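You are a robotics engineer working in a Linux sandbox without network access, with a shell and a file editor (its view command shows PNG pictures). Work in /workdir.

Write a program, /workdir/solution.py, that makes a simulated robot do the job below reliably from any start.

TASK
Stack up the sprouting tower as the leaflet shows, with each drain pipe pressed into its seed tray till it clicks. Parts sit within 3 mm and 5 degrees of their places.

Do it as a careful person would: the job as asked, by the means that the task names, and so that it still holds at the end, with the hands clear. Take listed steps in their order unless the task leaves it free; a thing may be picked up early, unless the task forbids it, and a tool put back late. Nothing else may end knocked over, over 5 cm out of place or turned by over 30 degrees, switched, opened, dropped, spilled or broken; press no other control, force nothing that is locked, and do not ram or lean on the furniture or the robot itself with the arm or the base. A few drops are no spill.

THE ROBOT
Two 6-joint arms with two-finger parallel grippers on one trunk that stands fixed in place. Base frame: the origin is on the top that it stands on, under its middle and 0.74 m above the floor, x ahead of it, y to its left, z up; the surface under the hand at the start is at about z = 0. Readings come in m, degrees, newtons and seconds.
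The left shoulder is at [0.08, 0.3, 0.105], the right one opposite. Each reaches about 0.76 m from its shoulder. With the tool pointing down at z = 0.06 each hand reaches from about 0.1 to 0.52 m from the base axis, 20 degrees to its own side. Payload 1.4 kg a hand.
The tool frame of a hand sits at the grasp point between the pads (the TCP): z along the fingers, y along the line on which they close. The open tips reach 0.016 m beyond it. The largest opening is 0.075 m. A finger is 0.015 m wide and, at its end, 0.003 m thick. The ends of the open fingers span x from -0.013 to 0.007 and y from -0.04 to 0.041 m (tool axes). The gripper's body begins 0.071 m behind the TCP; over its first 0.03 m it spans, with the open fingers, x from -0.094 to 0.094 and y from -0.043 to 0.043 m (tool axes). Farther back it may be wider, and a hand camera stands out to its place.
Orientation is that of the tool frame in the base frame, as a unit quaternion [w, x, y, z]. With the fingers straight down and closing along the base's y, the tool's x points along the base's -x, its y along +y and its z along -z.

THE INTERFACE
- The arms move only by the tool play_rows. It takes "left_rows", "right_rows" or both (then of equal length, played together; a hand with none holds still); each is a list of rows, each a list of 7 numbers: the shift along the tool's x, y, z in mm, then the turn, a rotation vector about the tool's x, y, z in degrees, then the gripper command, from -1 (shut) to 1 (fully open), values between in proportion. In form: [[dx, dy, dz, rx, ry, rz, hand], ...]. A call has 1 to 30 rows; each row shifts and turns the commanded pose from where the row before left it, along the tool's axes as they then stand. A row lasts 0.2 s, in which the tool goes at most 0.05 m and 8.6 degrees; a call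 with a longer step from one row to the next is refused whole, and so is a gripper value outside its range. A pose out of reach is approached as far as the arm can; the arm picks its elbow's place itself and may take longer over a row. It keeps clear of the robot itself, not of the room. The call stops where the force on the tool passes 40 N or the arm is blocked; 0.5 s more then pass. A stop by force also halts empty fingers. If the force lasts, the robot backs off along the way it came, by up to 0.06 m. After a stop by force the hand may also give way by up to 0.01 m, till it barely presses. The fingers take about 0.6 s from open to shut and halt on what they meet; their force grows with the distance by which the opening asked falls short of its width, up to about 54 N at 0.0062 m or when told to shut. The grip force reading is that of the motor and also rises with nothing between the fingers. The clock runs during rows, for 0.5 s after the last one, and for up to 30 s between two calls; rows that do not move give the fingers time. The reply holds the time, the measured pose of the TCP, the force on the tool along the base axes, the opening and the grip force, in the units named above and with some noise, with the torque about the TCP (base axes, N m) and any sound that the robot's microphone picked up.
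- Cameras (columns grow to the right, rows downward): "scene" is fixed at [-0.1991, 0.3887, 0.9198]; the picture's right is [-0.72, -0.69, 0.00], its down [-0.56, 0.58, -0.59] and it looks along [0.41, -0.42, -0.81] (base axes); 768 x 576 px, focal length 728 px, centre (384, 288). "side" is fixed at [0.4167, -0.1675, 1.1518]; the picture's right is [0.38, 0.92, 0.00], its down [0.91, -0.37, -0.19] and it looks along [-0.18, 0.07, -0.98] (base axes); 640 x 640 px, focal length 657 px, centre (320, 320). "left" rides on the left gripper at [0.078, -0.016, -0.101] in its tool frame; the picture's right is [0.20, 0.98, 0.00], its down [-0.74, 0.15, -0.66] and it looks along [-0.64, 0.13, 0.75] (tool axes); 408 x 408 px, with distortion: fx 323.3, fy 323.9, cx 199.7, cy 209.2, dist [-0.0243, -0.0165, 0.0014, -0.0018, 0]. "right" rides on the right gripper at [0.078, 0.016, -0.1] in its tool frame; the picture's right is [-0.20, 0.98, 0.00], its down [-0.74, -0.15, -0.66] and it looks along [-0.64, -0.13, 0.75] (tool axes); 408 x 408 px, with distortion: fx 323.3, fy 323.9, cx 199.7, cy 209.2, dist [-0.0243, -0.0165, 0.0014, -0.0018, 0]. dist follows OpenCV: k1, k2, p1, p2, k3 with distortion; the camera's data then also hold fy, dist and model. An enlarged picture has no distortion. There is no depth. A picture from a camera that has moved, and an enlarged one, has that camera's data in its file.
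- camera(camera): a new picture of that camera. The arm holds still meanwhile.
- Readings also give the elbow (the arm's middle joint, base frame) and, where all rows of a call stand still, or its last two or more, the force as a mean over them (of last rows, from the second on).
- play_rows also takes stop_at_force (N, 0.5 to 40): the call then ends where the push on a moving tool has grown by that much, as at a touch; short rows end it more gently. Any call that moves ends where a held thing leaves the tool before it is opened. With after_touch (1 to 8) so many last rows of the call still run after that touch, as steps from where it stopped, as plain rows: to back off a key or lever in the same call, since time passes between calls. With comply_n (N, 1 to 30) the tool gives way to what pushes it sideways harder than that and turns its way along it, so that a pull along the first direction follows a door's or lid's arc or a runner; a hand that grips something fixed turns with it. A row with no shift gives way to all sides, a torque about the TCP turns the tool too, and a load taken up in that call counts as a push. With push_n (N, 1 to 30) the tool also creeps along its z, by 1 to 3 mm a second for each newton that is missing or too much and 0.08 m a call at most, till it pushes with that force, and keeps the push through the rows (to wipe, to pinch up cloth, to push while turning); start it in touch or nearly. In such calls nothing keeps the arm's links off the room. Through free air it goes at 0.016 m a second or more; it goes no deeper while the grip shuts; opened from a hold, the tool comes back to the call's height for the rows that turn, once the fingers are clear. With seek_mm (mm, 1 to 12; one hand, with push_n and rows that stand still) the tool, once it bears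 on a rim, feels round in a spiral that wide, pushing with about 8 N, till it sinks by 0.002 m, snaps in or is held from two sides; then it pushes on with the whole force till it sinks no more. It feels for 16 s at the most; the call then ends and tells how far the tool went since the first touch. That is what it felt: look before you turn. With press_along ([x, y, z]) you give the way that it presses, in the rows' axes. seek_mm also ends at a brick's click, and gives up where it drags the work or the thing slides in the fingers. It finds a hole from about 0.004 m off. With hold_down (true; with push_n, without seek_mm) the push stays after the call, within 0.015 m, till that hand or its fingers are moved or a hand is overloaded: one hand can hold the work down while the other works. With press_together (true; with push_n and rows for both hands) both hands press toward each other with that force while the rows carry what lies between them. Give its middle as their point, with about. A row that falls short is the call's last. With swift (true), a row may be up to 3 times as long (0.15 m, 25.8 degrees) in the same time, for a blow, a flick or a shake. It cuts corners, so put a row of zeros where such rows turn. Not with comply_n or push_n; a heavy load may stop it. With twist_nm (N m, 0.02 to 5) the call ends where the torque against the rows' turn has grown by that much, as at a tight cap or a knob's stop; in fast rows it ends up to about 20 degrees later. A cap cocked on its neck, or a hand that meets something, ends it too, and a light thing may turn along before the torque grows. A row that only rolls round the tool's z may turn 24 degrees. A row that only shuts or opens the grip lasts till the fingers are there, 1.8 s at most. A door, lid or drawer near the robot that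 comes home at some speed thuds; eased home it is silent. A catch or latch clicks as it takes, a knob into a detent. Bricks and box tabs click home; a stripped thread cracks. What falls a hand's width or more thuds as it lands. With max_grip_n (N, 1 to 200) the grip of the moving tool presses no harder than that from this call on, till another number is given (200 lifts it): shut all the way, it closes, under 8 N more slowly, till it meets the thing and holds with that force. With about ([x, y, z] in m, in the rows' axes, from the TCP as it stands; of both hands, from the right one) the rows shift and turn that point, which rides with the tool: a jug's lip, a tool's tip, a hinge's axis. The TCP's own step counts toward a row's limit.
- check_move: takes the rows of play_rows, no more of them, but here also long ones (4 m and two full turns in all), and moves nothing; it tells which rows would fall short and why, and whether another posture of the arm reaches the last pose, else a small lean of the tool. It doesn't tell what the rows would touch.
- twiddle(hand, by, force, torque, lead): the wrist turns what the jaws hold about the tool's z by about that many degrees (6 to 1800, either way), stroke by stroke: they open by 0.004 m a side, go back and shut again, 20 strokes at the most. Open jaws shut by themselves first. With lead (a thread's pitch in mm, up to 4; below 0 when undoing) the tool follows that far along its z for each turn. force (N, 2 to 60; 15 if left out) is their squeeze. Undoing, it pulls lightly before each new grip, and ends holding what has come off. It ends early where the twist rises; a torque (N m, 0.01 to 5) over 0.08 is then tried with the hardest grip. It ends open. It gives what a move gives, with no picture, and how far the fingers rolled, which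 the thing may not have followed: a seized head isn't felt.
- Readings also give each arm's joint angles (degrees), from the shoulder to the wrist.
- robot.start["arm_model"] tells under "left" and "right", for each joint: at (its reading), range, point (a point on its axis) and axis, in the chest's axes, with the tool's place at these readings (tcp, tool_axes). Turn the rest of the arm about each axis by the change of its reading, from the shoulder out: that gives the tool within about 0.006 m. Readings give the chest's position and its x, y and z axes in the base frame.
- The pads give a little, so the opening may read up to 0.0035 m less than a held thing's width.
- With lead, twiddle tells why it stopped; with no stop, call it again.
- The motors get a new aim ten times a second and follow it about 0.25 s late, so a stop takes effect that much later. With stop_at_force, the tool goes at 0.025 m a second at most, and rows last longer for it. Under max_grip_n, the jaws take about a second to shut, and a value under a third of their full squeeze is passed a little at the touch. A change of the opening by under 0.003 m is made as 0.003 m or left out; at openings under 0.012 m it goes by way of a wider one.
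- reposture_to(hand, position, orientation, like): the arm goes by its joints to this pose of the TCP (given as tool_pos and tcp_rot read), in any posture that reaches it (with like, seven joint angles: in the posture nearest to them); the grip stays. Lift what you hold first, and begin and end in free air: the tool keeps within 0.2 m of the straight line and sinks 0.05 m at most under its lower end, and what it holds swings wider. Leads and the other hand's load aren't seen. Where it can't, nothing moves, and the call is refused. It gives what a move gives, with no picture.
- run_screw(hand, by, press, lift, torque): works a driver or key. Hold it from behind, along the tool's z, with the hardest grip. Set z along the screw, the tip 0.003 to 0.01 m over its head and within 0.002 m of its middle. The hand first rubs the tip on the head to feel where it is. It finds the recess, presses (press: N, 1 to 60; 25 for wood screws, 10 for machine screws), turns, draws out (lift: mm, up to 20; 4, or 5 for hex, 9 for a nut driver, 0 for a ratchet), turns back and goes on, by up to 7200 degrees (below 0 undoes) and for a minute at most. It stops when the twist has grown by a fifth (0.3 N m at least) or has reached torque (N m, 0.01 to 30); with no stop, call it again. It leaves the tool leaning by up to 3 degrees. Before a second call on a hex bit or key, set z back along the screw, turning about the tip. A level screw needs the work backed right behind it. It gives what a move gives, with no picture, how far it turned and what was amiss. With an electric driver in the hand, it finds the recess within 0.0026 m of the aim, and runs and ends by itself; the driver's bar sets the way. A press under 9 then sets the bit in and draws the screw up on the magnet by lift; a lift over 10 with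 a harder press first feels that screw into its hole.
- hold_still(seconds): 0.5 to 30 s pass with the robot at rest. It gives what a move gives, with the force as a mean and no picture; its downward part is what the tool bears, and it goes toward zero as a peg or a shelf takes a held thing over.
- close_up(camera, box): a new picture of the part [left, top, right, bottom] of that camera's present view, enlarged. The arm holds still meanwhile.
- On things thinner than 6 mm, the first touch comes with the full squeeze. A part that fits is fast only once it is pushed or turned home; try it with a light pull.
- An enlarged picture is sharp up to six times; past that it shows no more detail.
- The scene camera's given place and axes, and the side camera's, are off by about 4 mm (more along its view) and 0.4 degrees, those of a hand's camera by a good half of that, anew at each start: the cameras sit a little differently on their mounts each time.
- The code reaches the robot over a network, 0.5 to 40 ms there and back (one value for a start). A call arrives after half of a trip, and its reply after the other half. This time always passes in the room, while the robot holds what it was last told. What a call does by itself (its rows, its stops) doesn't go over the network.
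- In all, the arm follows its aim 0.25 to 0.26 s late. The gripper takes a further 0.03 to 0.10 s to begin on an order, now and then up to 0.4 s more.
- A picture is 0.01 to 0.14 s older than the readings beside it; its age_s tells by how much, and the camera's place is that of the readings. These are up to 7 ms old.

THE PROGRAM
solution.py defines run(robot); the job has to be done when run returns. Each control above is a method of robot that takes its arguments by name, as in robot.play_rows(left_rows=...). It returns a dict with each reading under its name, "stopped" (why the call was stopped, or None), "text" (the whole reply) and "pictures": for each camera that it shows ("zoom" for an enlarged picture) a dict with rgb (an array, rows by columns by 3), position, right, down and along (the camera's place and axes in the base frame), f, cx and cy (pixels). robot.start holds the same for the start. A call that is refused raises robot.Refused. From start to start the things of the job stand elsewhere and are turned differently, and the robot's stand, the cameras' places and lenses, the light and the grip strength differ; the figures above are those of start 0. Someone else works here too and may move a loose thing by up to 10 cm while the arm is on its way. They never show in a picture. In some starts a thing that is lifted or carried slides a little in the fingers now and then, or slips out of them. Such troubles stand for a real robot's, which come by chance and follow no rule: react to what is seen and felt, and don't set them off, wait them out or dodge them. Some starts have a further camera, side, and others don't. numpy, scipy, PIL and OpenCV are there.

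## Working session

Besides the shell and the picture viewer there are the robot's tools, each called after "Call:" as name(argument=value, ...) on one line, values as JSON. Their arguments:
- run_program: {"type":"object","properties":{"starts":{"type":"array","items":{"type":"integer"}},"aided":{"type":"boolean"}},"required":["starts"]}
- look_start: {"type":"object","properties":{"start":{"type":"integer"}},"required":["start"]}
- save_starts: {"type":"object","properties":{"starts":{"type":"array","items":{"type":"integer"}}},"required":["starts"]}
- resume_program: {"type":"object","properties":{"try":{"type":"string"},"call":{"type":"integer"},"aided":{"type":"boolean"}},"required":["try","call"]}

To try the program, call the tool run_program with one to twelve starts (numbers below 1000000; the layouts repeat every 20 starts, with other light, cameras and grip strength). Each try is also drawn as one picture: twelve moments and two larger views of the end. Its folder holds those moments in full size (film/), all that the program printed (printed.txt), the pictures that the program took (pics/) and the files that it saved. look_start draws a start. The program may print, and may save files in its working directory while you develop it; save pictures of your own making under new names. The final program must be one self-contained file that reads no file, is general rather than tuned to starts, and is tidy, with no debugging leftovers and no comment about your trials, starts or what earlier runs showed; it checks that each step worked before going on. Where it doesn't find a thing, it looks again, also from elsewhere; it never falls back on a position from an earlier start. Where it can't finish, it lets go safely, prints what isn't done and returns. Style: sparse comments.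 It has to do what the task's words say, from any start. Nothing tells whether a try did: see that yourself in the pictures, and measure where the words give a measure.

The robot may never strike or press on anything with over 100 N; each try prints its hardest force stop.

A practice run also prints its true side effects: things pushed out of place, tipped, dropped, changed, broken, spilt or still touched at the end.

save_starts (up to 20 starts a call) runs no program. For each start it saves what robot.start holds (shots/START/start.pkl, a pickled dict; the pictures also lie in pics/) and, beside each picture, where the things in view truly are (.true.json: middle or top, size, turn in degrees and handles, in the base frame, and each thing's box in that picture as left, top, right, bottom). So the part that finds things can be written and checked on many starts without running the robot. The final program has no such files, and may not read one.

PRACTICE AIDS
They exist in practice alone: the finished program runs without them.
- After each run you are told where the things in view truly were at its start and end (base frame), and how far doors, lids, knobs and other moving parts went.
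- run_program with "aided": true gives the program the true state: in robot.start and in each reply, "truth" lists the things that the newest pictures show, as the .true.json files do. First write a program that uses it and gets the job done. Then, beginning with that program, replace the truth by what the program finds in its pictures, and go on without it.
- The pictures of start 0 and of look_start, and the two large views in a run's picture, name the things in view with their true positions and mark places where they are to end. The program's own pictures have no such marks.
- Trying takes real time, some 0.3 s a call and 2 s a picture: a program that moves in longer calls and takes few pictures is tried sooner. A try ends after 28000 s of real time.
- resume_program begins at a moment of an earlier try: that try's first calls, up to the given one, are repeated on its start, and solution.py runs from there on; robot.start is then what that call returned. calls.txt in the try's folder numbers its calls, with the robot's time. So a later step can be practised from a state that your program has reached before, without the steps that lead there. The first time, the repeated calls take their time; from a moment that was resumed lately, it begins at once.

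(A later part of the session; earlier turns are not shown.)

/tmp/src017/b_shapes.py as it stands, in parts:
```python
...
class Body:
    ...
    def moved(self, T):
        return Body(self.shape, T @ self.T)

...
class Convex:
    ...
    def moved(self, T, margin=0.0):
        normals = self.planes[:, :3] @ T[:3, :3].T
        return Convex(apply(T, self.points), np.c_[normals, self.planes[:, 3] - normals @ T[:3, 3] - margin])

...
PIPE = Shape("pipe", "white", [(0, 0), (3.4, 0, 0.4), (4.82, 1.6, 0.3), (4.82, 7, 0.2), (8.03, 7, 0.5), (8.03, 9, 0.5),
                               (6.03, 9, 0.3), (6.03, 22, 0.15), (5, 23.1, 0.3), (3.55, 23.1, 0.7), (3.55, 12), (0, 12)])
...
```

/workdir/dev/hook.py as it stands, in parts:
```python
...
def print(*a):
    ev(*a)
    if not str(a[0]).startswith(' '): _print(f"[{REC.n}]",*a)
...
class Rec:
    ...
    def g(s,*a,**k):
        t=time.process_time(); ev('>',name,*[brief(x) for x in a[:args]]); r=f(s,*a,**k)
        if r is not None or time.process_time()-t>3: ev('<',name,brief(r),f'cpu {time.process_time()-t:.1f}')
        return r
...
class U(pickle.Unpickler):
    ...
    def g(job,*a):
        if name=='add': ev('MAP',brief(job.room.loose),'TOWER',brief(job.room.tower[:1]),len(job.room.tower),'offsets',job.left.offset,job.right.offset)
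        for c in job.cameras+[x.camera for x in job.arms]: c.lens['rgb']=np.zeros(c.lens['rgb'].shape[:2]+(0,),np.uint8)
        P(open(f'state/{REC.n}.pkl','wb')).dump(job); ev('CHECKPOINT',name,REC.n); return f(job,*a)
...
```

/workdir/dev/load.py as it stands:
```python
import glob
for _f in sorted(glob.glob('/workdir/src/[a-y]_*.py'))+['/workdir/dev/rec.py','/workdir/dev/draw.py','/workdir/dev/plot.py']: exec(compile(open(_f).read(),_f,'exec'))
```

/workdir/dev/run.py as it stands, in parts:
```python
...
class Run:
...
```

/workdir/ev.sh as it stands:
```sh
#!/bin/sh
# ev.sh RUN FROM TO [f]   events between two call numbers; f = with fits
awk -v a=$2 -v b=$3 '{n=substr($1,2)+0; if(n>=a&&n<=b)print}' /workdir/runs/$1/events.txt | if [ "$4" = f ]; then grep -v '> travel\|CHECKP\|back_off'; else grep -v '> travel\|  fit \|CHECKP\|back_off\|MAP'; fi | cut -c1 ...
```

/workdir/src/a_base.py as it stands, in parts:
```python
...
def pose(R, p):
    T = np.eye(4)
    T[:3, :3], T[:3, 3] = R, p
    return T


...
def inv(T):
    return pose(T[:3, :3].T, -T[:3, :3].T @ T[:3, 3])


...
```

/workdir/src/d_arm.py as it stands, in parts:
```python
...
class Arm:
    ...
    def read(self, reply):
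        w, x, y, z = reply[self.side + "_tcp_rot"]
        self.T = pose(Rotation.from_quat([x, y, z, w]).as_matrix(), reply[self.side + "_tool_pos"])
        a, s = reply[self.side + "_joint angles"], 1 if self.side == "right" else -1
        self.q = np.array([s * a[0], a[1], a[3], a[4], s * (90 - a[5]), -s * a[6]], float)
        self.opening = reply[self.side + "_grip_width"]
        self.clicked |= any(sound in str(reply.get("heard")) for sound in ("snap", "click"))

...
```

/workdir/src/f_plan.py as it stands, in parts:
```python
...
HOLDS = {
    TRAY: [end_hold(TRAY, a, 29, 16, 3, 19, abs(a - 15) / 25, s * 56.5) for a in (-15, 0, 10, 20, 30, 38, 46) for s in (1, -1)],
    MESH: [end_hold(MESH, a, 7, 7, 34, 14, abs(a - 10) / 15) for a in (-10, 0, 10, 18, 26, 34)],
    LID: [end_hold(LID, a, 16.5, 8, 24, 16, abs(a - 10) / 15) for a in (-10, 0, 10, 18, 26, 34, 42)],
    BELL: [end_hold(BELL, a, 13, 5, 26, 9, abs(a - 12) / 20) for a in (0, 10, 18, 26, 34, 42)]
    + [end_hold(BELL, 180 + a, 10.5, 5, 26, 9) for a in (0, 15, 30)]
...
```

Call:
run_program(starts=[50,52,53,54,56,57,58,59,62,65,69], aided=true)

```text
start 50: the program ran to its end; ended at 1291 s after 1308 calls; force stops 0; side effects: sprout pipe1 is still touched; picture: runs/019_start50/film.png
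truly, at the start (base frame, m): sprouter basin middle [0.321, -0.118, 0.023], turned 58.0 degrees; seed tray middle [0.232, 0.251, 0.029], turned -159.0 degrees; seed mesh middle [0.437, -0.303, 0.017], turned -90.0 degrees; siphon bell middle [0.276, 0.11, 0.022], turned -133.0 degrees; seed tray middle [0.492, 0.23, 0.029], turned 133.0 degrees; seed mesh middle [0.488, -0.491, 0.017], turned 162.0 degrees; siphon bell middle [0.26, 0.043, 0.022], turned -90.0 degrees; seed tray middle [0.437, 0.043, 0.032], turned -90.0 degrees; seed mesh middle [0.283, -0.504, 0.017], turned 38.0 degrees; siphon bell middle [0.26, -0.001, 0.022], turned -90.0 degrees; sprouter lid middle [0.245, -0.335, 0.024], turned 60.0 degrees; drain pipe middle [0.295, 0.058, 0.015], turned -121.0 degrees; drain pipe middle [0.339, 0.045, 0.015], turned -38.0 degrees; drain pipe middle [0.219, 0.156, 0.012], turned 172.0 degrees; sprouting tower mesh board middle [0.365, -0.375, 0.004], turned -90.0 degrees; sprouting tower tray board middle [0.365, 0.115, 0.009], turned -90.0 degrees
truly, at the end (base frame, m): sprouter basin middle [0.321, -0.118, 0.023], turned 58.0 degrees; seed tray middle [0.321, -0.117, 0.062], turned 161.0 degrees; seed mesh middle [0.321, -0.117, 0.099], turned -50.0 degrees; siphon bell middle [0.276, 0.11, 0.022], turned -133.0 degrees; seed tray middle [0.32, -0.116, 0.142], turned 23.0 degrees; seed mesh middle [0.488, -0.491, 0.017], turned 162.0 degrees; siphon bell middle [0.321, -0.116, 0.104], turned -110.0 degrees; seed tray middle [0.321, -0.116, 0.102], turned -111.0 degrees; seed mesh middle [0.32, -0.117, 0.059], turned 118.0 degrees; siphon bell middle [0.321, -0.117, 0.064], turned -100.0 degrees; sprouter lid middle [0.245, -0.335, 0.024], turned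 60.0 degrees; drain pipe middle [0.321, -0.116, 0.099], turned 155.0 degrees; drain pipe middle [0.339, 0.045, 0.091], turned -35.0 degrees; drain pipe middle [0.321, -0.117, 0.059], turned -98.0 degrees; sprouting tower tray board middle [0.365, 0.115, 0.009], turned -90.0 degrees; sprouting tower leaflet middle [0.618, -0.121, 0.133], turned -90.0 degrees
[199] Setback: the tray did not go down to its seat
[342] Setback: the tray did not go down to its seat
[481] Setback: the tray did not go down to its seat
[1233] Setback: the pipe lies otherwise than thought
[1244] Setback: the pipe lies otherwise than thought
[1255] Setback: the pipe lies otherwise than thought
[1292] Setback: no place to put the pipe down
[1294] Setback: no place to put the pipe down
[1296] Setback: no place to put the pipe down
[1298] Setback: no place to put the pipe down
[1300] Setback: no place to put the pipe down
[1302] Setback: no place to put the pipe down
[1304] Setback: no place to put the pipe down
[1306] Setback: no place to put the pipe down
[1308] Setback: no place to put the pipe down
[1308] Not done: pipe, mesh, bell, lid
[1308] Setback: no place to put the pipe down
[1308] Setback: no place to put the pipe down
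[1308] Setback: no place to put the pipe down
[1308] Setback: no place to put the pipe down
cpu 233

start 52: the program ran to its end; ended at 1013 s after 984 calls; force stops 0; side effects: none; picture: runs/019_start52/film.png
truly, at the start (base frame, m): sprouter basin middle [0.301, -0.141, 0.023], turned -82.0 degrees; seed tray middle [0.236, 0.216, 0.03], turned -38.0 degrees; seed mesh middle [0.402, -0.302, 0.017], turned 152.0 degrees; siphon bell middle [0.242, 0.084, 0.022], turned -95.0 degrees; seed tray middle [0.479, 0.179, 0.031], turned -166.0 degrees; seed mesh middle [0.461, -0.5, 0.017], turned -66.0 degrees; siphon bell middle [0.238, 0.04, 0.022], turned -95.0 degrees; seed tray middle [0.414, 0.023, 0.032], turned -95.0 degrees; seed mesh middle [0.258, -0.52, 0.016], turned -157.0 degrees; siphon bell middle [0.234, -0.004, 0.022], turned -95.0 degrees; sprouter lid middle [0.251, -0.371, 0.024], turned 98.0 degrees; drain pipe middle [0.28, 0.058, 0.015], turned -139.0 degrees; drain pipe middle [0.374, 0.131, 0.015], turned -15.0 degrees; drain pipe middle [0.293, -0.009, 0.022], turned -95.0 degrees; sprouting tower mesh board middle [0.365, -0.375, 0.004], turned -90.0 degrees; sprouting tower tray board middle [0.349, 0.102, 0.009], turned -95.0 degrees
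truly, at the end (base frame, m): sprouter basin middle [0.301, -0.141, 0.023], turned -82.0 degrees; seed tray middle [0.301, -0.14, 0.062], turned -87.0 degrees; seed mesh middle [0.3, -0.139, 0.059], turned -177.0 degrees; siphon bell middle [0.301, -0.139, 0.144], turned -125.0 degrees; seed tray middle [0.301, -0.14, 0.142], turned 123.0 degrees; seed mesh middle [0.301, -0.14, 0.139], turned -6.0 degrees; siphon bell middle [0.301, -0.139, 0.104], turned -127.0 degrees; seed tray middle [0.302, -0.14, 0.102], turned -114.0 degrees; seed mesh middle [0.301, -0.138, 0.099], turned -58.0 degrees; siphon bell middle [0.3, -0.14, 0.064], turned -115.0 degrees; sprouter lid middle [0.301, -0.14, 0.174], turned 178.0 degrees; drain pipe middle [0.301, -0.14, 0.139], turned 53.0 degrees; drain pipe middle [0.302, -0.14, 0.099], turned -1.0 degrees; drain pipe middle [0.301, -0.14, 0.059], turned -130.0 degrees; lemon curd jar middle [0.015, 0.535, 0.022], turned -90.0 degrees; pepper relish jar middle [0.097, 0.535, 0.022], turned -99.0 degrees
cpu 71

start 53: the program ran to its end; ended at 948 s after 955 calls; force stops 0; side effects: none; picture: runs/019_start53/film.png
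truly, at the start (base frame, m): sprouter basin middle [0.349, -0.117, 0.023], turned -99.0 degrees; seed tray middle [0.305, 0.21, 0.032], turned 128.0 degrees; seed mesh middle [0.437, -0.303, 0.017], turned -90.0 degrees; siphon bell middle [0.258, 0.079, 0.022], turned -90.0 degrees; seed tray middle [0.473, 0.21, 0.031], turned 164.0 degrees; seed mesh middle [0.446, -0.499, 0.017], turned -22.0 degrees; siphon bell middle [0.249, 0.039, 0.022], turned -179.0 degrees; seed tray middle [0.436, 0.036, 0.032], turned -90.0 degrees; seed mesh middle [0.266, -0.503, 0.017], turned -135.0 degrees; siphon bell middle [0.259, -0.009, 0.022], turned -90.0 degrees; sprouter lid middle [0.259, -0.294, 0.024], turned 44.0 degrees; drain pipe middle [0.318, 0.079, 0.022], turned -90.0 degrees; drain pipe middle [0.354, 0.044, 0.015], turned -65.0 degrees; drain pipe middle [0.319, -0.009, 0.022], turned -90.0 degrees; sprouting tower mesh board middle [0.365, -0.375, 0.004], turned -90.0 degrees; sprouting tower tray board middle [0.363, 0.108, 0.009], turned -90.0 degrees
truly, at the end (base frame, m): sprouter basin middle [0.349, -0.117, 0.023], turned -99.0 degrees; seed tray middle [0.348, -0.117, 0.102], turned 97.0 degrees; seed mesh middle [0.347, -0.117, 0.099], turned -60.0 degrees; siphon bell middle [0.348, -0.116, 0.144], turned -118.0 degrees; seed tray middle [0.349, -0.116, 0.062], turned 113.0 degrees; seed mesh middle [0.348, -0.116, 0.139], turned 27.0 degrees; siphon bell middle [0.348, -0.117, 0.104], turned 150.0 degrees; seed tray middle [0.348, -0.117, 0.142], turned -112.0 degrees; seed mesh middle [0.347, -0.115, 0.059], turned -65.0 degrees; siphon bell middle [0.348, -0.115, 0.064], turned -122.0 degrees; sprouter lid middle [0.349, -0.117, 0.174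], turned 95.0 degrees; drain pipe middle [0.348, -0.117, 0.099], turned -119.0 degrees; drain pipe middle [0.348, -0.117, 0.139], turned 132.0 degrees; drain pipe middle [0.349, -0.116, 0.059], turned -139.0 degrees; label feeder middle [0.326, 0.54, 0.038], turned -90.0 degrees; sprouting tower mesh board middle [0.365, -0.375, 0.004], turned -90.0 degrees
[681] Setback: the pipe is not where it was
[690] Setback: no free path for the right arm
cpu 80

start 54: the program ran to its end; ended at 1326 s after 1488 calls; force stops 0; side effects: none; picture: runs/019_start54/film.png
truly, at the start (base frame, m): sprouter basin middle [0.374, -0.069, 0.023], turned 148.0 degrees; seed tray middle [0.258, 0.243, 0.032], turned 89.0 degrees; seed mesh middle [0.437, -0.253, 0.017], turned -90.0 degrees; siphon bell middle [0.26, 0.137, 0.022], turned -90.0 degrees; seed tray middle [0.474, 0.265, 0.031], turned 59.0 degrees; seed mesh middle [0.495, -0.442, 0.017], turned -7.0 degrees; siphon bell middle [0.26, 0.093, 0.022], turned -90.0 degrees; seed tray middle [0.437, 0.093, 0.032], turned -90.0 degrees; seed mesh middle [0.262, -0.47, 0.016], turned -137.0 degrees; siphon bell middle [0.26, 0.049, 0.022], turned -90.0 degrees; sprouter lid middle [0.305, -0.243, 0.024], turned 99.0 degrees; drain pipe middle [0.297, 0.052, 0.015], turned -61.0 degrees; drain pipe middle [0.208, 0.15, 0.012], turned -161.0 degrees; drain pipe middle [0.353, 0.054, 0.015], turned 13.0 degrees; sprouting tower mesh board middle [0.365, -0.325, 0.004], turned -90.0 degrees; sprouting tower tray board middle [0.365, 0.165, 0.009], turned -90.0 degrees
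truly, at the end (base frame, m): sprouter basin middle [0.374, -0.069, 0.023], turned 148.0 degrees; seed tray middle [0.376, -0.068, 0.102], turned 58.0 degrees; seed mesh middle [0.377, -0.068, 0.099], turned -60.0 degrees; siphon bell middle [0.375, -0.068, 0.144], turned -120.0 degrees; seed tray middle [0.375, -0.068, 0.062], turned 19.0 degrees; seed mesh middle [0.375, -0.068, 0.139], turned 54.0 degrees; siphon bell middle [0.375, -0.068, 0.064], turned -121.0 degrees; seed tray middle [0.376, -0.069, 0.142], turned -99.0 degrees; seed mesh middle [0.375, -0.068, 0.059], turned -46.0 degrees; siphon bell middle [0.376, -0.068, 0.104], turned -108.0 degrees; sprouter lid middle [0.376, -0.069, 0.174], turned 119.0 degrees; drain pipe middle [0.376, -0.069, 0.139], turned 56.0 degrees; drain pipe middle [0.376, -0.068, 0.099], turned 170.0 degrees; drain pipe middle [0.375, -0.068, 0.059], turned 65.0 degrees; sprouting tower mesh board middle [0.365, -0.325, 0.004], turned -90.0 degrees; label feeder middle [0.326, 0.59, 0.038], turned -90.0 degrees
[304] Setback: the fingers did not get round the mesh
[465] Setback: the fingers did not get round the bell
cpu 83

start 56: the program ran to its end; ended at 484 s after 315 calls; force stops 0; side effects: sprout pipe2 is still touched; picture: runs/019_start56/film.png
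truly, at the start (base frame, m): sprouter basin middle [0.321, -0.112, 0.023], turned 171.0 degrees; seed tray middle [0.266, 0.2, 0.032], turned 167.0 degrees; seed mesh middle [0.416, -0.297, 0.017], turned -95.0 degrees; siphon bell middle [0.26, 0.087, 0.022], turned -90.0 degrees; seed tray middle [0.442, 0.218, 0.032], turned -91.0 degrees; seed mesh middle [0.467, -0.478, 0.016], turned -83.0 degrees; siphon bell middle [0.236, 0.045, 0.022], turned 2.0 degrees; seed tray middle [0.437, 0.043, 0.032], turned -90.0 degrees; seed mesh middle [0.239, -0.479, 0.017], turned 2.0 degrees; siphon bell middle [0.28, -0.013, 0.022], turned -169.0 degrees; sprouter lid middle [0.272, -0.284, 0.024], turned -95.0 degrees; drain pipe middle [0.32, 0.087, 0.022], turned -90.0 degrees; drain pipe middle [0.32, 0.043, 0.022], turned -90.0 degrees; drain pipe middle [0.284, 0.035, 0.016], turned -127.0 degrees; sprouting tower mesh board middle [0.338, -0.362, 0.004], turned -95.0 degrees; sprouting tower tray board middle [0.365, 0.115, 0.009], turned -90.0 degrees
truly, at the end (base frame, m): sprouter basin middle [0.321, -0.112, 0.023], turned 171.0 degrees; seed tray middle [0.266, 0.2, 0.032], turned 167.0 degrees; seed mesh middle [0.416, -0.297, 0.017], turned -95.0 degrees; siphon bell middle [0.26, 0.087, 0.022], turned -90.0 degrees; seed tray middle [0.321, -0.113, 0.065], turned -150.0 degrees; seed mesh middle [0.467, -0.478, 0.016], turned -83.0 degrees; siphon bell middle [0.169, 0.013, 0.014], turned -19.0 degrees; seed tray middle [0.437, 0.043, 0.032], turned -90.0 degrees; seed mesh middle [0.239, -0.479, 0.017], turned 2.0 degrees; siphon bell middle [0.219, -0.055, 0.014], turned -178.0 degrees; sprouter lid middle [0.272, -0.284, 0.024], turned -95.0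 degrees; drain pipe middle [0.32, 0.087, 0.022], turned -90.0 degrees; drain pipe middle [0.246, 0.019, 0.02], turned -103.0 degrees; drain pipe middle [0.201, -0.125, 0.082], turned 145.0 degrees; sprouting tower mesh board middle [0.338, -0.362, 0.004], turned -95.0 degrees; sprouting tower tray board middle [0.365, 0.115, 0.009], turned -90.0 degrees
[130] Setback: the tray does not sit right
[305] Setback: no place to put the pipe down
[307] Setback: no place to put the pipe down
[309] Setback: no place to put the pipe down
[311] Setback: no place to put the pipe down
[313] Setback: no place to put the pipe down
[315] Setback: no place to put the pipe down
[315] Not done: tray, pipe, mesh, bell, tray, pipe, mesh, bell, tray, pipe, mesh, bell, lid
[315] Setback: no place to put the pipe down
[315] Setback: no place to put the pipe down
[315] Setback: no place to put the pipe down
[315] Setback: no place to put the pipe down
cpu 148

start 57: the program ran to its end; ended at 908 s after 730 calls; force stops 0; side effects: sprout pipe1 is still touched; picture: runs/019_start57/film.png
truly, at the start (base frame, m): sprouter basin middle [0.242, -0.172, 0.023], turned 127.0 degrees; seed tray middle [0.231, 0.178, 0.029], turned -56.0 degrees; seed mesh middle [0.437, -0.353, 0.017], turned -90.0 degrees; siphon bell middle [0.275, 0.038, 0.022], turned 69.0 degrees; seed tray middle [0.437, 0.137, 0.032], turned -90.0 degrees; seed mesh middle [0.482, -0.564, 0.017], turned -133.0 degrees; siphon bell middle [0.204, 0.048, 0.013], turned -98.0 degrees; seed tray middle [0.437, -0.007, 0.032], turned -90.0 degrees; seed mesh middle [0.293, -0.497, 0.017], turned -90.0 degrees; siphon bell middle [0.272, -0.045, 0.022], turned -122.0 degrees; sprouter lid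 middle [0.233, -0.341, 0.024], turned -1.0 degrees; drain pipe middle [0.32, 0.037, 0.022], turned -90.0 degrees; drain pipe middle [0.323, 0.014, 0.015], turned -115.0 degrees; drain pipe middle [0.354, -0.062, 0.015], turned -85.0 degrees; sprouting tower mesh board middle [0.365, -0.425, 0.004], turned -90.0 degrees; label feeder middle [0.326, 0.49, 0.038], turned -90.0 degrees
truly, at the end (base frame, m): sprouter basin middle [0.242, -0.172, 0.023], turned 127.0 degrees; seed tray middle [0.24, -0.171, 0.102], turned -126.0 degrees; seed mesh middle [0.24, -0.171, 0.099], turned -49.0 degrees; siphon bell middle [0.24, -0.171, 0.104], turned 49.0 degrees; seed tray middle [0.241, -0.171, 0.062], turned -118.0 degrees; seed mesh middle [0.482, -0.564, 0.017], turned -133.0 degrees; siphon bell middle [0.204, 0.048, 0.013], turned -98.0 degrees; seed tray middle [0.24, -0.17, 0.142], turned -99.0 degrees; seed mesh middle [0.241, -0.172, 0.059], turned -20.0 degrees; siphon bell middle [0.241, -0.172, 0.064], turned -131.0 degrees; sprouter lid middle [0.233, -0.341, 0.024], turned -1.0 degrees; drain pipe middle [0.241, -0.171, 0.059], turned -131.0 degrees; drain pipe middle [0.323, 0.016, 0.09], turned -114.0 degrees; drain pipe middle [0.24, -0.171, 0.099], turned 123.0 degrees; sprouting tower tray board middle [0.365, 0.065, 0.009], turned -90.0 degrees; melon jam jar middle [0.097, 0.565, 0.022], turned -81.0 degrees
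[375] Setback: the pipe lies otherwise than thought
[708] Setback: no place to put the pipe down
[710] Setback: no place to put the pipe down
[712] Setback: no place to put the pipe down
[714] Setback: no place to put the pipe down
[716] Setback: no place to put the pipe down
[718] Setback: no place to put the pipe down
[720] Setback: no place to put the pipe down
[722] Setback: no place to put the pipe down
[724] Setback: no place to put the pipe down
[726] Setback: no place to put the pipe down
[728] Setback: no place to put the pipe down
[730] Setback: no place to put the pipe down
[730] Not done: pipe, mesh, bell, lid
[730] Setback: no place to put the pipe down
[730] Setback: no place to put the pipe down
[730] Setback: no place to put the pipe down
[730] Setback: no place to put the pipe down
cpu 248

start 58: the program ran to its end; ended at 1024 s after 1002 calls; force stops 0; side effects: none; picture: runs/019_start58/film.png
truly, at the start (base frame, m): sprouter basin middle [0.304, -0.073, 0.023], turned 132.0 degrees; seed tray middle [0.264, 0.302, 0.03], turned 147.0 degrees; seed mesh middle [0.437, -0.253, 0.017], turned -90.0 degrees; siphon bell middle [0.27, 0.188, 0.022], turned -142.0 degrees; seed tray middle [0.466, 0.31, 0.029], turned -146.0 degrees; seed mesh middle [0.449, -0.418, 0.017], turned -133.0 degrees; siphon bell middle [0.233, 0.099, 0.022], turned -90.0 degrees; seed tray middle [0.437, 0.093, 0.032], turned -90.0 degrees; seed mesh middle [0.256, -0.41, 0.017], turned 35.0 degrees; siphon bell middle [0.26, 0.049, 0.022], turned -90.0 degrees; sprouter lid middle [0.293, -0.253, 0.024], turned -90.0 degrees; drain pipe middle [0.326, 0.116, 0.016], turned -136.0 degrees; drain pipe middle [0.32, 0.093, 0.022], turned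 -90.0 degrees; drain pipe middle [0.32, 0.049, 0.022], turned -90.0 degrees; sprouting tower mesh board middle [0.365, -0.325, 0.004], turned -90.0 degrees; sprouting tower tray board middle [0.365, 0.165, 0.009], turned -90.0 degrees
truly, at the end (base frame, m): sprouter basin middle [0.304, -0.073, 0.023], turned 132.0 degrees; seed tray middle [0.304, -0.072, 0.102], turned 77.0 degrees; seed mesh middle [0.303, -0.072, 0.099], turned -60.0 degrees; siphon bell middle [0.303, -0.072, 0.144], turned -173.0 degrees; seed tray middle [0.304, -0.073, 0.062], turned 145.0 degrees; seed mesh middle [0.302, -0.071, 0.139], turned -74.0 degrees; siphon bell middle [0.304, -0.072, 0.104], turned -109.0 degrees; seed tray middle [0.303, -0.071, 0.142], turned -89.0 degrees; seed mesh middle [0.302, -0.073, 0.059], turned 105.0 degrees; siphon bell middle [0.303, -0.073, 0.064], turned -110.0 degrees; sprouter lid middle [0.303, -0.072, 0.174], turned -60.0 degrees; drain pipe middle [0.303, -0.071, 0.139], turned -72.0 degrees; drain pipe middle [0.304, -0.072, 0.099], turned -108.0 degrees; drain pipe middle [0.304, -0.073, 0.059], turned -122.0 degrees; address label middle [0.3, 0.59, 0.075], turned -90.0 degrees; label feeder middle [0.326, 0.59, 0.038], turned -90.0 degrees
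[42] Setback: the pipe has gone from its place
[66] Setback: the pipe can't be seen in the fingers
cpu 87

start 59: the program ran to its end; ended at 1098 s after 1013 calls; force stops 0; side effects: none; picture: runs/019_start59/film.png
truly, at the start (base frame, m): sprouter basin middle [0.304, -0.128, 0.023], turned -80.0 degrees; seed tray middle [0.277, 0.262, 0.03], turned 179.0 degrees; seed mesh middle [0.418, -0.282, 0.017], turned -100.0 degrees; siphon bell middle [0.276, 0.122, 0.022], turned 67.0 degrees; seed tray middle [0.486, 0.252, 0.029], turned 72.0 degrees; seed mesh middle [0.475, -0.52, 0.016], turned -47.0 degrees; siphon bell middle [0.26, 0.043, 0.022], turned -90.0 degrees; seed tray middle [0.437, 0.043, 0.032], turned -90.0 degrees; seed mesh middle [0.251, -0.459, 0.017], turned 27.0 degrees; siphon bell middle [0.26, -0.001, 0.022], turned -90.0 degrees; sprouter lid middle [0.222, -0.293, 0.023], turned -171.0 degrees; drain pipe middle [0.345, 0.127, 0.015], turned 96.0 degrees; drain pipe middle [0.357, 0.08, 0.015], turned -4.0 degrees; drain pipe middle [0.306, -0.013, 0.015], turned -147.0 degrees; sprouting tower mesh board middle [0.365, -0.375, 0.004], turned -90.0 degrees; sprouting tower tray board middle [0.365, 0.115, 0.009], turned -90.0 degrees
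truly, at the end (base frame, m): sprouter basin middle [0.304, -0.128, 0.023], turned -80.0 degrees; seed tray middle [0.303, -0.128, 0.062], turned 140.0 degrees; seed mesh middle [0.303, -0.128, 0.059], turned -72.0 degrees; siphon bell middle [0.304, -0.128, 0.144], turned 50.0 degrees; seed tray middle [0.304, -0.128, 0.142], turned -27.0 degrees; seed mesh middle [0.305, -0.128, 0.139], turned 36.0 degrees; siphon bell middle [0.303, -0.129, 0.104], turned -110.0 degrees; seed tray middle [0.303, -0.128, 0.102], turned -119.0 degrees; seed mesh middle [0.304, -0.129, 0.099], turned 106.0 degrees; siphon bell middle [0.303, -0.128, 0.064], turned -100.0 degrees; sprouter lid middle [0.304, -0.128, 0.174], turned -101.0 degrees; drain pipe middle [0.303, -0.128, 0.099], turned 96.0 degrees; drain pipe middle [0.304, -0.128, 0.139], turned 103.0 degrees; drain pipe middle [0.303, -0.128, 0.059], turned 120.0 degrees; label feeder middle [0.326, 0.54, 0.038], turned -90.0 degrees; sprouting tower mesh board middle [0.365, -0.375, 0.004], turned -90.0 degrees
cpu 80

start 62: the program ran to its end; ended at 254 s after 165 calls; force stops 0; side effects: sprout pipe2 is still touched; picture: runs/019_start62/film.png
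truly, at the start (base frame, m): sprouter basin middle [0.267, -0.064, 0.023], turned -176.0 degrees; seed tray middle [0.263, 0.244, 0.032], turned 30.0 degrees; seed mesh middle [0.376, -0.213, 0.017], turned -13.0 degrees; siphon bell middle [0.21, 0.137, 0.022], turned -90.0 degrees; seed tray middle [0.447, 0.256, 0.031], turned 71.0 degrees; seed mesh middle [0.376, -0.434, 0.017], turned -139.0 degrees; siphon bell middle [0.21, 0.093, 0.022], turned -90.0 degrees; seed tray middle [0.387, 0.093, 0.032], turned -90.0 degrees; seed mesh middle [0.181, -0.39, 0.017], turned 104.0 degrees; siphon bell middle [0.21, 0.049, 0.022], turned -90.0 degrees; sprouter lid middle [0.234, -0.246, 0.024], turned -91.0 degrees; drain pipe middle [0.27, 0.137, 0.022], turned -90.0 degrees; drain pipe middle [0.276, 0.072, 0.015], turned 136.0 degrees; drain pipe middle [0.256, 0.015, 0.007], turned -94.0 degrees; sprouting tower mesh board middle [0.306, -0.319, 0.004], turned -91.0 degrees; sprouting tower tray board middle [0.315, 0.165, 0.009], turned -90.0 degrees
truly, at the end (base frame, m): sprouter basin middle [0.267, -0.065, 0.023], turned -176.0 degrees; seed tray middle [0.263, 0.244, 0.032], turned 30.0 degrees; seed mesh middle [0.376, -0.213, 0.017], turned -13.0 degrees; siphon bell middle [0.21, 0.137, 0.022], turned -90.0 degrees; seed tray middle [0.447, 0.256, 0.031], turned 71.0 degrees; seed mesh middle [0.376, -0.434, 0.017], turned -139.0 degrees; siphon bell middle [0.21, 0.093, 0.022], turned -90.0 degrees; seed tray middle [0.387, 0.093, 0.032], turned -90.0 degrees; seed mesh middle [0.181, -0.39, 0.017], turned 104.0 degrees; siphon bell middle [0.21, 0.049, 0.022], turned -90.0 degrees; sprouter lid middle [0.234, -0.246, 0.024], turned -91.0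 degrees; drain pipe middle [0.27, 0.137, 0.022], turned -90.0 degrees; drain pipe middle [0.142, -0.126, 0.008], turned 111.0 degrees; drain pipe middle [0.257, 0.013, 0.07], turned -93.0 degrees; sprouting tower tray board middle [0.315, 0.165, 0.009], turned -90.0 degrees; address label middle [0.25, 0.59, 0.075], turned -90.0 degrees
[104] Setback: the pipe has gone from its place
[118] Setback: the pipe lies otherwise than thought
[149] Setback: no place to put the pipe down
[151] Setback: no place to put the pipe down
[153] Setback: no place to put the pipe down
[155] Setback: no place to put the pipe down
[157] Setback: no place to put the pipe down
[159] Setback: no place to put the pipe down
[161] Setback: no place to put the pipe down
[163] Setback: no place to put the pipe down
[165] Setback: no place to put the pipe down
[165] Not done: tray, pipe, mesh, bell, tray, pipe, mesh, bell, tray, pipe, mesh, bell, lid
[165] Setback: no place to put the pipe down
[165] Setback: no place to put the pipe down
[165] Setback: no place to put the pipe down
[165] Setback: no place to put the pipe down
cpu 91

start 65: the program ran to its end; ended at 1100 s after 1102 calls; force stops 0; side effects: none; picture: runs/019_start65/film.png
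truly, at the start (base frame, m): sprouter basin middle [0.365, -0.12, 0.023], turned -42.0 degrees; seed tray middle [0.266, 0.244, 0.03], turned -78.0 degrees; seed mesh middle [0.407, -0.302, 0.017], turned -88.0 degrees; siphon bell middle [0.293, 0.105, 0.022], turned 75.0 degrees; seed tray middle [0.473, 0.193, 0.032], turned -96.0 degrees; seed mesh middle [0.461, -0.496, 0.017], turned 39.0 degrees; siphon bell middle [0.26, 0.043, 0.022], turned -90.0 degrees; seed tray middle [0.437, 0.043, 0.032], turned -90.0 degrees; seed mesh middle [0.266, -0.47, 0.017], turned 88.0 degrees; siphon bell middle [0.26, -0.001, 0.022], turned -90.0 degrees; sprouter lid middle [0.23, -0.315, 0.024], turned -12.0 degrees; drain pipe middle [0.337, 0.08, 0.015], turned -34.0 degrees; drain pipe middle [0.202, 0.153, 0.007], turned -117.0 degrees; drain pipe middle [0.348, 0.119, 0.015], turned -88.0 degrees; sprouting tower mesh board middle [0.338, -0.377, 0.004], turned -88.0 degrees; sprouting tower tray board middle [0.365, 0.115, 0.009], turned -90.0 degrees
truly, at the end (base frame, m): sprouter basin middle [0.365, -0.12, 0.023], turned -42.0 degrees; seed tray middle [0.363, -0.12, 0.102], turned -128.0 degrees; seed mesh middle [0.363, -0.119, 0.059], turned -57.0 degrees; siphon bell middle [0.363, -0.119, 0.144], turned 66.0 degrees; seed tray middle [0.364, -0.12, 0.062], turned -142.0 degrees; seed mesh middle [0.363, -0.118, 0.139], turned 92.0 degrees; siphon bell middle [0.363, -0.12, 0.104], turned -120.0 degrees; seed tray middle [0.364, -0.12, 0.142], turned -109.0 degrees; seed mesh middle [0.362, -0.12, 0.099], turned 158.0 degrees; siphon bell middle [0.363, -0.119, 0.064], turned -122.0 degrees; sprouter lid middle [0.365, -0.119, 0.174], turned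 57.0 degrees; drain pipe middle [0.364, -0.12, 0.059], turned 162.0 degrees; drain pipe middle [0.364, -0.12, 0.139], turned -166.0 degrees; drain pipe middle [0.363, -0.12, 0.099], turned 52.0 degrees; sprouting tower mesh board middle [0.338, -0.377, 0.004], turned -88.0 degrees
[771] Setback: the pipe can't be seen in the other hand
[784] Setback: the pipe can't be seen in the other hand
cpu 83

start 69: the program ran to its end; ended at 934 s after 998 calls; force stops 0; side effects: none; picture: runs/019_start69/film.png
truly, at the start (base frame, m): sprouter basin middle [0.328, -0.061, 0.023], turned -80.0 degrees; seed tray middle [0.224, 0.268, 0.029], turned -122.0 degrees; seed mesh middle [0.427, -0.239, 0.017], turned -89.0 degrees; siphon bell middle [0.26, 0.137, 0.022], turned -90.0 degrees; seed tray middle [0.444, 0.276, 0.032], turned -106.0 degrees; seed mesh middle [0.41, -0.433, 0.017], turned 7.0 degrees; siphon bell middle [0.233, 0.092, 0.022], turned -68.0 degrees; seed tray middle [0.437, 0.093, 0.032], turned -90.0 degrees; seed mesh middle [0.229, -0.43, 0.017], turned -122.0 degrees; siphon bell middle [0.267, 0.043, 0.022], turned 158.0 degrees; sprouter lid middle [0.283, -0.241, 0.024], turned -89.0 degrees; drain pipe middle [0.352, 0.11, 0.015], turned -111.0 degrees; drain pipe middle [0.32, 0.093, 0.022], turned -90.0 degrees; drain pipe middle [0.32, 0.049, 0.022], turned -90.0 degrees; sprouting tower mesh board middle [0.356, -0.312, 0.004], turned -89.0 degrees; sprouting tower tray board middle [0.365, 0.165, 0.009], turned -90.0 degrees
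truly, at the end (base frame, m): sprouter basin middle [0.328, -0.061, 0.023], turned -80.0 degrees; seed tray middle [0.327, -0.061, 0.102], turned -162.0 degrees; seed mesh middle [0.326, -0.061, 0.099], turned -59.0 degrees; siphon bell middle [0.327, -0.063, 0.144], turned -110.0 degrees; seed tray middle [0.328, -0.062, 0.062], turned -155.0 degrees; seed mesh middle [0.326, -0.063, 0.139], turned 64.0 degrees; siphon bell middle [0.327, -0.061, 0.104], turned -89.0 degrees; seed tray middle [0.328, -0.062, 0.142], turned -91.0 degrees; seed mesh middle [0.327, -0.063, 0.059], turned -42.0 degrees; siphon bell middle [0.328, -0.062, 0.064], turned 137.0 degrees; sprouter lid middle [0.328, -0.062, 0.174], turned -49.0 degrees; drain pipe middle [0.328, -0.062, 0.139], turned 71.0 degrees; drain pipe middle [0.327, -0.061, 0.099], turned -81.0 degrees; drain pipe middle [0.328, -0.062, 0.059], turned -98.0 degrees; address label middle [0.3, 0.59, 0.075], turned -90.0 degrees; label feeder middle [0.326, 0.59, 0.038], turned -90.0 degrees
[936] Setback: the lid is not where it was
cpu 69
```

```bash
cd /workdir; W=190 ./ev.sh 019_start62 0 152 | tail -60
```

```text
[1 0s] keys ['stopped', 'text', '1.00 times; it has an f, cx and cy of its own', 'truth', 'pictures']
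[2 1s] > calibrate left
[9 12s]     TRUE jar@[0.047 0.585 0.022]/0
[17 35s] > calibrate right
[21 43s]     TRUE feeder@[0.276 0.59  0.038]/0
[23 43s] > survey {<<run_path>.Shape o <function Job.prepar
[59 91s] < survey None cpu 15.1
[59 91s] > survey (tray) <function Job.advanc
[61 91s] > fetch pipe@[0.271 0.079 0.016]/98,-142 right
[64 102s] > sight right pipe@[0.276 0.069 0.016]/98,-142
[66 102s] < sight pipe@[0.28  0.061 0.005]/96,-138 cpu 0.7
[68 104s] > close_in right pipe@[0.28  0.061 0.005]/96,-138
[85 120s]     TRUE pipe@[0.276 0.071 0.016]/100
[87 123s] < fetch right cpu 1.4
[87 123s] > set_down right
[87 123s] > resting_place right
[87 123s] < resting_place ([ 0.145 -0.144  0.009] pipe@[ 0.14  -0.125  0.008]/98,-165) cpu 2.2
[89 133s]     TRUE pipe@[ 0.14  -0.13   0.012]/100
[90 135s]     TRUE pipe@[ 0.142 -0.128  0.007]/100
[91 136s]     TRUE pipe@[ 0.142 -0.126  0.008]/99
[92 138s] > survey (tray) <function Job.advanc
[94 138s] > fetch pipe@[0.251 0.023 0.008]/98,168 left
[100 163s] > sight left pipe@[0.255 0.025 0.008]/98,168
[104 163s] Setback: the pipe has gone from its place
[104 163s] > survey (tray) <function Job.advanc
[109 163s] < survey None cpu 3.2
[109 163s] > fetch pipe@[0.25  0.025 0.008]/99,168 right
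[115 192s] > sight right pipe@[0.26  0.009 0.008]/99,168
[117 192s] < sight pipe@[0.262 0.002 0.011]/96,171 cpu 0.8
[118 192s] Setback: the pipe lies otherwise than thought
[118 192s] > survey (tray) <function Job.advanc
[120 192s] > fetch pipe@[0.244 0.022 0.008]/96,171 right
[123 199s] > sight right pipe@[0.259 0.001 0.008]/96,171
[125 199s] < sight pipe@[ 0.261 -0.001  0.012]/96,170 cpu 0.8
[127 201s] > close_in right pipe@[ 0.261 -0.001  0.012]/96,170
[147 218s]     TRUE pipe@[0.256 0.012 0.007]/99
[148 221s]     TRUE basin@[ 0.267 -0.065  0.023]/0
[149 221s] < fetch right cpu 1.5
[149 221s] > set_down right
[149 221s] > resting_place right
[149 221s] Setback: no place to put the pipe down
[149 221s] > survey (basin) <function Job.advanc
[151 221s] > set_down right
[151 221s] > resting_place right
[151 221s] Setback: no place to put the pipe down
[151 221s] > survey (basin) <function Job.advanc
```

```bash
cd /workdir && W=190 ./ev.sh 019_start57 680 709 f | tail -30;  W=190 ./ev.sh 019_start50 1215 1293 | tail -40
```

```text
[680 743s]     TRUE tray(-2,2,142/0)
[682 746s]      fit inspect tray 0.69 n106 d0.21 moved [ 0.1 -0.3  0.7] 0.0
[682 746s]      fit inspect tray 0.62 n302 d0.45 moved [ 0.1  0.5 -0.6] 0.1
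[682 746s]    inspect tray 0.62 0.5 -0.6 0.1
[682 746s] MAP (lid@[ 0.229 -0.339  0.024]/0,-101 mesh@[ 0.477 -0.562  0.017]/9,-89 bell@[0.202 0.049 0.013]/90,172 pipe@[0.318 0.015 0.016]/98,-176) TOWER (basin@[ 0.238 -0.17   0.023]/0,0)
[682 746s] > survey (pipe) <function Job.advanc
[684 746s] > choose pipe
[684 746s] < choose (pipe@[0.318 0.015 0.016]/98,-176 right hold233) cpu 0.6
[684 746s] > fetch pipe@[0.318 0.015 0.016]/98,-176 right
[689 764s] > sight right pipe@[0.326 0.014 0.016]/98,-176
[691 764s]      fit sight pipe 0.82 n211 d0.53 moved [ 3.2 -1.8  1.3] 2.8
[691 764s]      fit sight pipe 0.83 n211 d0.47 moved [-0. -0.  0.] 0.0
[691 764s]      fit sight pipe 0.83 n213 d0.46 moved [-0. -0.  0.] 0.0
[691 764s] < sight pipe@[0.327 0.012 0.017]/98,-173 cpu 0.6
[692 764s]      fit anchor socket 0.46 n170 d0.42 moved [-0.1 -4.   3.8] 0.6
[692 764s]      fit anchor socket 0.62 n169 d0.35 moved [-0.2 -0.6  1.9] 0.3
[693 766s] > close_in right pipe@[0.327 0.012 0.017]/98,-173
[695 769s]      fit close_in pipe 0.80 n215 d0.28 moved [-1.   1.5 -0.5] 0.4
[701 773s]      fit close_in pipe 0.78 n222 d0.25 moved [ 0.7 -0.1  0.5] 0.3
[705 777s]      fit close_in pipe 0.75 n253 d0.25 moved [ 0.2 -0.5 -0.2] 0.1
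[706 778s]     TRUE pipe@[0.323 0.013 0.016]/97
[708 781s]      fit check_load pipe 0.60 n161 d0.58 moved [0.4 0.7 0.1] 1.5
[708 781s] < fetch right cpu 1.2
[708 781s] > set_down right
[708 781s] > resting_place right
[708 781s] Setback: no place to put the pipe down
[708 781s] > survey (basin) <function Job.advanc
[1216 1107s]     TRUE tray(0,0,147/1)
[1217 1108s]     TRUE tray(-1,1,146/1)
[1218 1109s]     TRUE tray(-1,2,142/0)
[1220 1109s]    look 0.5 0.7 0.3
[1223 1113s]    inspect tray 0.68 0.6 -1.3 0.5
[1223 1113s] > survey (pipe) <function Job.advanc
[1225 1113s] > choose pipe
[1225 1113s] < choose (pipe@[0.341 0.044 0.016]/99,-98 left hold21) cpu 0.2
[1225 1113s] > fetch pipe@[0.341 0.044 0.016]/99,-98 left
[1230 1126s] > sight left pipe@[0.334 0.038 0.016]/99,-98
[1232 1126s] < sight pipe@[0.336 0.042 0.017]/99,-94 cpu 0.7
[1233 1126s] Setback: the pipe lies otherwise than thought
[1233 1126s] > survey (pipe) <function Job.advanc
[1235 1126s] > choose pipe
[1235 1126s] < choose (pipe@[0.338 0.044 0.016]/99,-94 right hold236) cpu 0.5
[1235 1126s] > fetch pipe@[0.338 0.044 0.016]/99,-94 right
[1241 1148s] > sight right pipe@[0.335 0.052 0.016]/99,-94
[1243 1148s] < sight pipe@[0.334 0.052 0.018]/101,-99 cpu 0.8
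[1244 1148s] Setback: the pipe lies otherwise than thought
[1244 1148s] > survey (pipe) <function Job.advanc
[1246 1148s] > choose pipe
[1246 1148s] < choose (pipe@[0.34  0.045 0.016]/101,-99 left hold20) cpu 0.2
[1246 1148s] > fetch pipe@[0.34  0.045 0.016]/101,-99 left
[1252 1169s] > sight left pipe@[0.335 0.041 0.016]/101,-99
[1254 1169s] < sight pipe@[0.336 0.041 0.017]/99,-94 cpu 0.8
[1255 1169s] Setback: the pipe lies otherwise than thought
[1255 1169s] > survey (pipe) <function Job.advanc
[1257 1169s] > choose pipe
[1257 1169s] < choose (pipe@[0.338 0.044 0.016]/99,-94 left hold236) cpu 0.9
[1257 1169s] > fetch pipe@[0.338 0.044 0.016]/99,-94 left
[1260 1176s] > sight left pipe@[0.337 0.036 0.016]/99,-94
[1262 1176s] < sight pipe@[0.339 0.036 0.016]/98,-93 cpu 0.7
[1264 1178s] > close_in left pipe@[0.339 0.036 0.016]/98,-93
[1290 1199s]     TRUE pipe@[0.34  0.044 0.015]/98
[1292 1201s] < fetch left cpu 1.6
[1292 1201s] > set_down left
[1292 1201s] > resting_place left
[1292 1201s] Setback: no place to put the pipe down
[1292 1201s] > survey (basin) <function Job.advanc
```

```bash
cd /workdir && cat dev/run.py; cat > dev/t62.py <<'EOF'
import sys; sys.argv=sys.argv[:1]
exec(open('/workdir/dev/t52.py').read())
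for name,n0,n,side,h in (('019_start57',682,708,'right',233),('019_start50',1223,1292,'left',236),('019_start62',59,149,'right',233),('019_start56',None,305,'right',233)):
    r=Run(name)
    f=[f for f in r.fits if f['caller']=='check_load' and f['n'][0]<=n][-1]
    e=[l for l in r.log if l['n']<=n][-1]['r']
    w,x,y,z=e[side+'_tcp_rot'];T=pose(Rotation.from_quat([x,y,z,w]).as_matrix(),e[side+'_tool_pos'])
    held=f['out'].moved(inv(T));g=f['guess'].moved(inv(T))
    print(name,'held',held.middle*1e3,held.axis,'guess',g.middle*1e3,g.axis,e[side+'_grip_width'])
for h in range(233,239): H=HOLDS[PIPE][h];print(h,H.body.middle*1e3,H.body.axis,H.width)
EOF
python3 dev/t62.py
```

```text
exec(open('/workdir/dev/load.py').read())
import json,re,sys
from PIL import Image
SHAPES={s.name:s for s in (BASIN,TRAY,PIPE,MESH,BELL,LID,SOCKET,HUB,*STACKS)}
class FakeRobot:
    Refused=RuntimeError
class U(pickle.Unpickler):
    def persistent_load(s,p):
        return FakeRobot() if p[0]=='robot' else SHAPES[p[1]] if p[0]=='shape' else globals()[p[1]] if p[0]=='class' else HOLDS[SHAPES[p[1]]][p[2]]
class Run:
    def __init__(s,name):
        s.dir=glob.glob(f'/workdir/runs/{name}')[0]
        calls=[int(l.split()[0]) for l in open(s.dir+'/calls.txt') if 'close_up' in l]
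        files=sorted(glob.glob(s.dir+'/pics/*_zoom.png'),key=lambda f:int(os.path.basename(f).split('_')[0]))
        s.file=dict(zip(calls[len(calls)-len(files):],files))
        s.log=pickle.load(open(s.dir+'/log.pkl','rb'))
        if os.path.exists(s.dir+'/fits.pkl'): s.views,s.fits=U(open(s.dir+'/fits.pkl','rb')).load()
    def state(s,n): return U(open(f'{s.dir}/state/{n}.pkl','rb')).load()
    def pic(s,n):
        p=json.load(open(s.file[n][:-3]+'json'));p['rgb']=np.array(Image.open(s.file[n]).convert('RGB'));return p
    def reply(s,n): return [e for e in s.log if e['n']<=n][-1]['r']
    def view(s,n):
        T,hiders=s.views[n];return View(s.pic(n),T,hiders)
    def hand_view(s,n,arm,blind=None):
        p=s.pic(n);arm.read(s.reply(n));arm.T=camera_pose(p)@inv(arm.given_mount)
        return View(p,arm.T@arm.mount,hand_solids(arm.T,arm.opening,arm.blind if blind is None else blind))
def wire(view,solids,im,scale=2,col=(0,255,255)):
    for c in solids:
        uv=view.project(c.points[view.depth(c.points)>0.02])*scale
        if len(uv)>2: cv2.polylines(im,[cv2.convexHull(np.clip(uv,-9000,9000).astype(np.int32))],True,col,1,cv2.LINE_AA)
    return im
def bright(view,g=0.6):
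    return cv2.resize((255*(view.rgb[:,:,::-1]/255)**g).astype(np.uint8),None,fx=2,fy=2,interpolation=cv2.INTER_CUBIC)
def joints(R,side,a,b):
    for e in R.log:
        if a<=e['n']<=b and (side+'_rows' in e['args'] or e['args'].get('hand')==side):
            r=e['r']; rows=np.array(e['args'].get(side+'_rows',[[0]*7]))
            print(e['n'],len(rows),np.round(rows[:,:6].sum(0),1),np.round(np.array(r[side+'_tool_pos'])*1e3,1),np.round(np.array(r[side+'_joint angles'])[[0,1,3,4,5,6]],1),r[side+'_ft_force'],r[side+'_grip_width'])
019_start57 held [-0.136 -0.537 12.482] [-0.002  1.    -0.026] guess [ 0.487  0.    12.539] [0. 1. 0.] 0.022
019_start50 held [-1.804  0.292 11.716] [ 0.002 -1.    -0.003] guess [-2.305  0.    11.979] [-0. -1.  0.] 0.022
019_start62 held [-3.065 -0.098 10.913] [-0.001  1.    -0.015] guess [-1.275 -0.    11.863] [0. 1. 0.] 0.0218
019_start56 held [-1.68  -1.361 14.862] [ 0.966 -0.001 -0.259] guess [-1.524 -1.317 14.66 ] [ 0.965 -0.002 -0.263] 0.0141
233 [-0.587  0.    12.7  ] [0. 1. 0.] 0.023100000000000002
234 [-0.587 -0.194 12.7  ] [-0.242  0.97  -0.   ] 0.024445975200012727
235 [-0.587 -0.194 12.7  ] [0.242 0.97  0.   ] 0.02444597520001273
236 [-0.587  0.    12.7  ] [ 0. -1.  0.] 0.023100000000000002
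237 [-0.587  0.194 12.7  ] [ 0.242 -0.97   0.   ] 0.02444597520001273
238 [-0.587  0.194 12.7  ] [-0.242 -0.97  -0.   ] 0.024445975200012727
```

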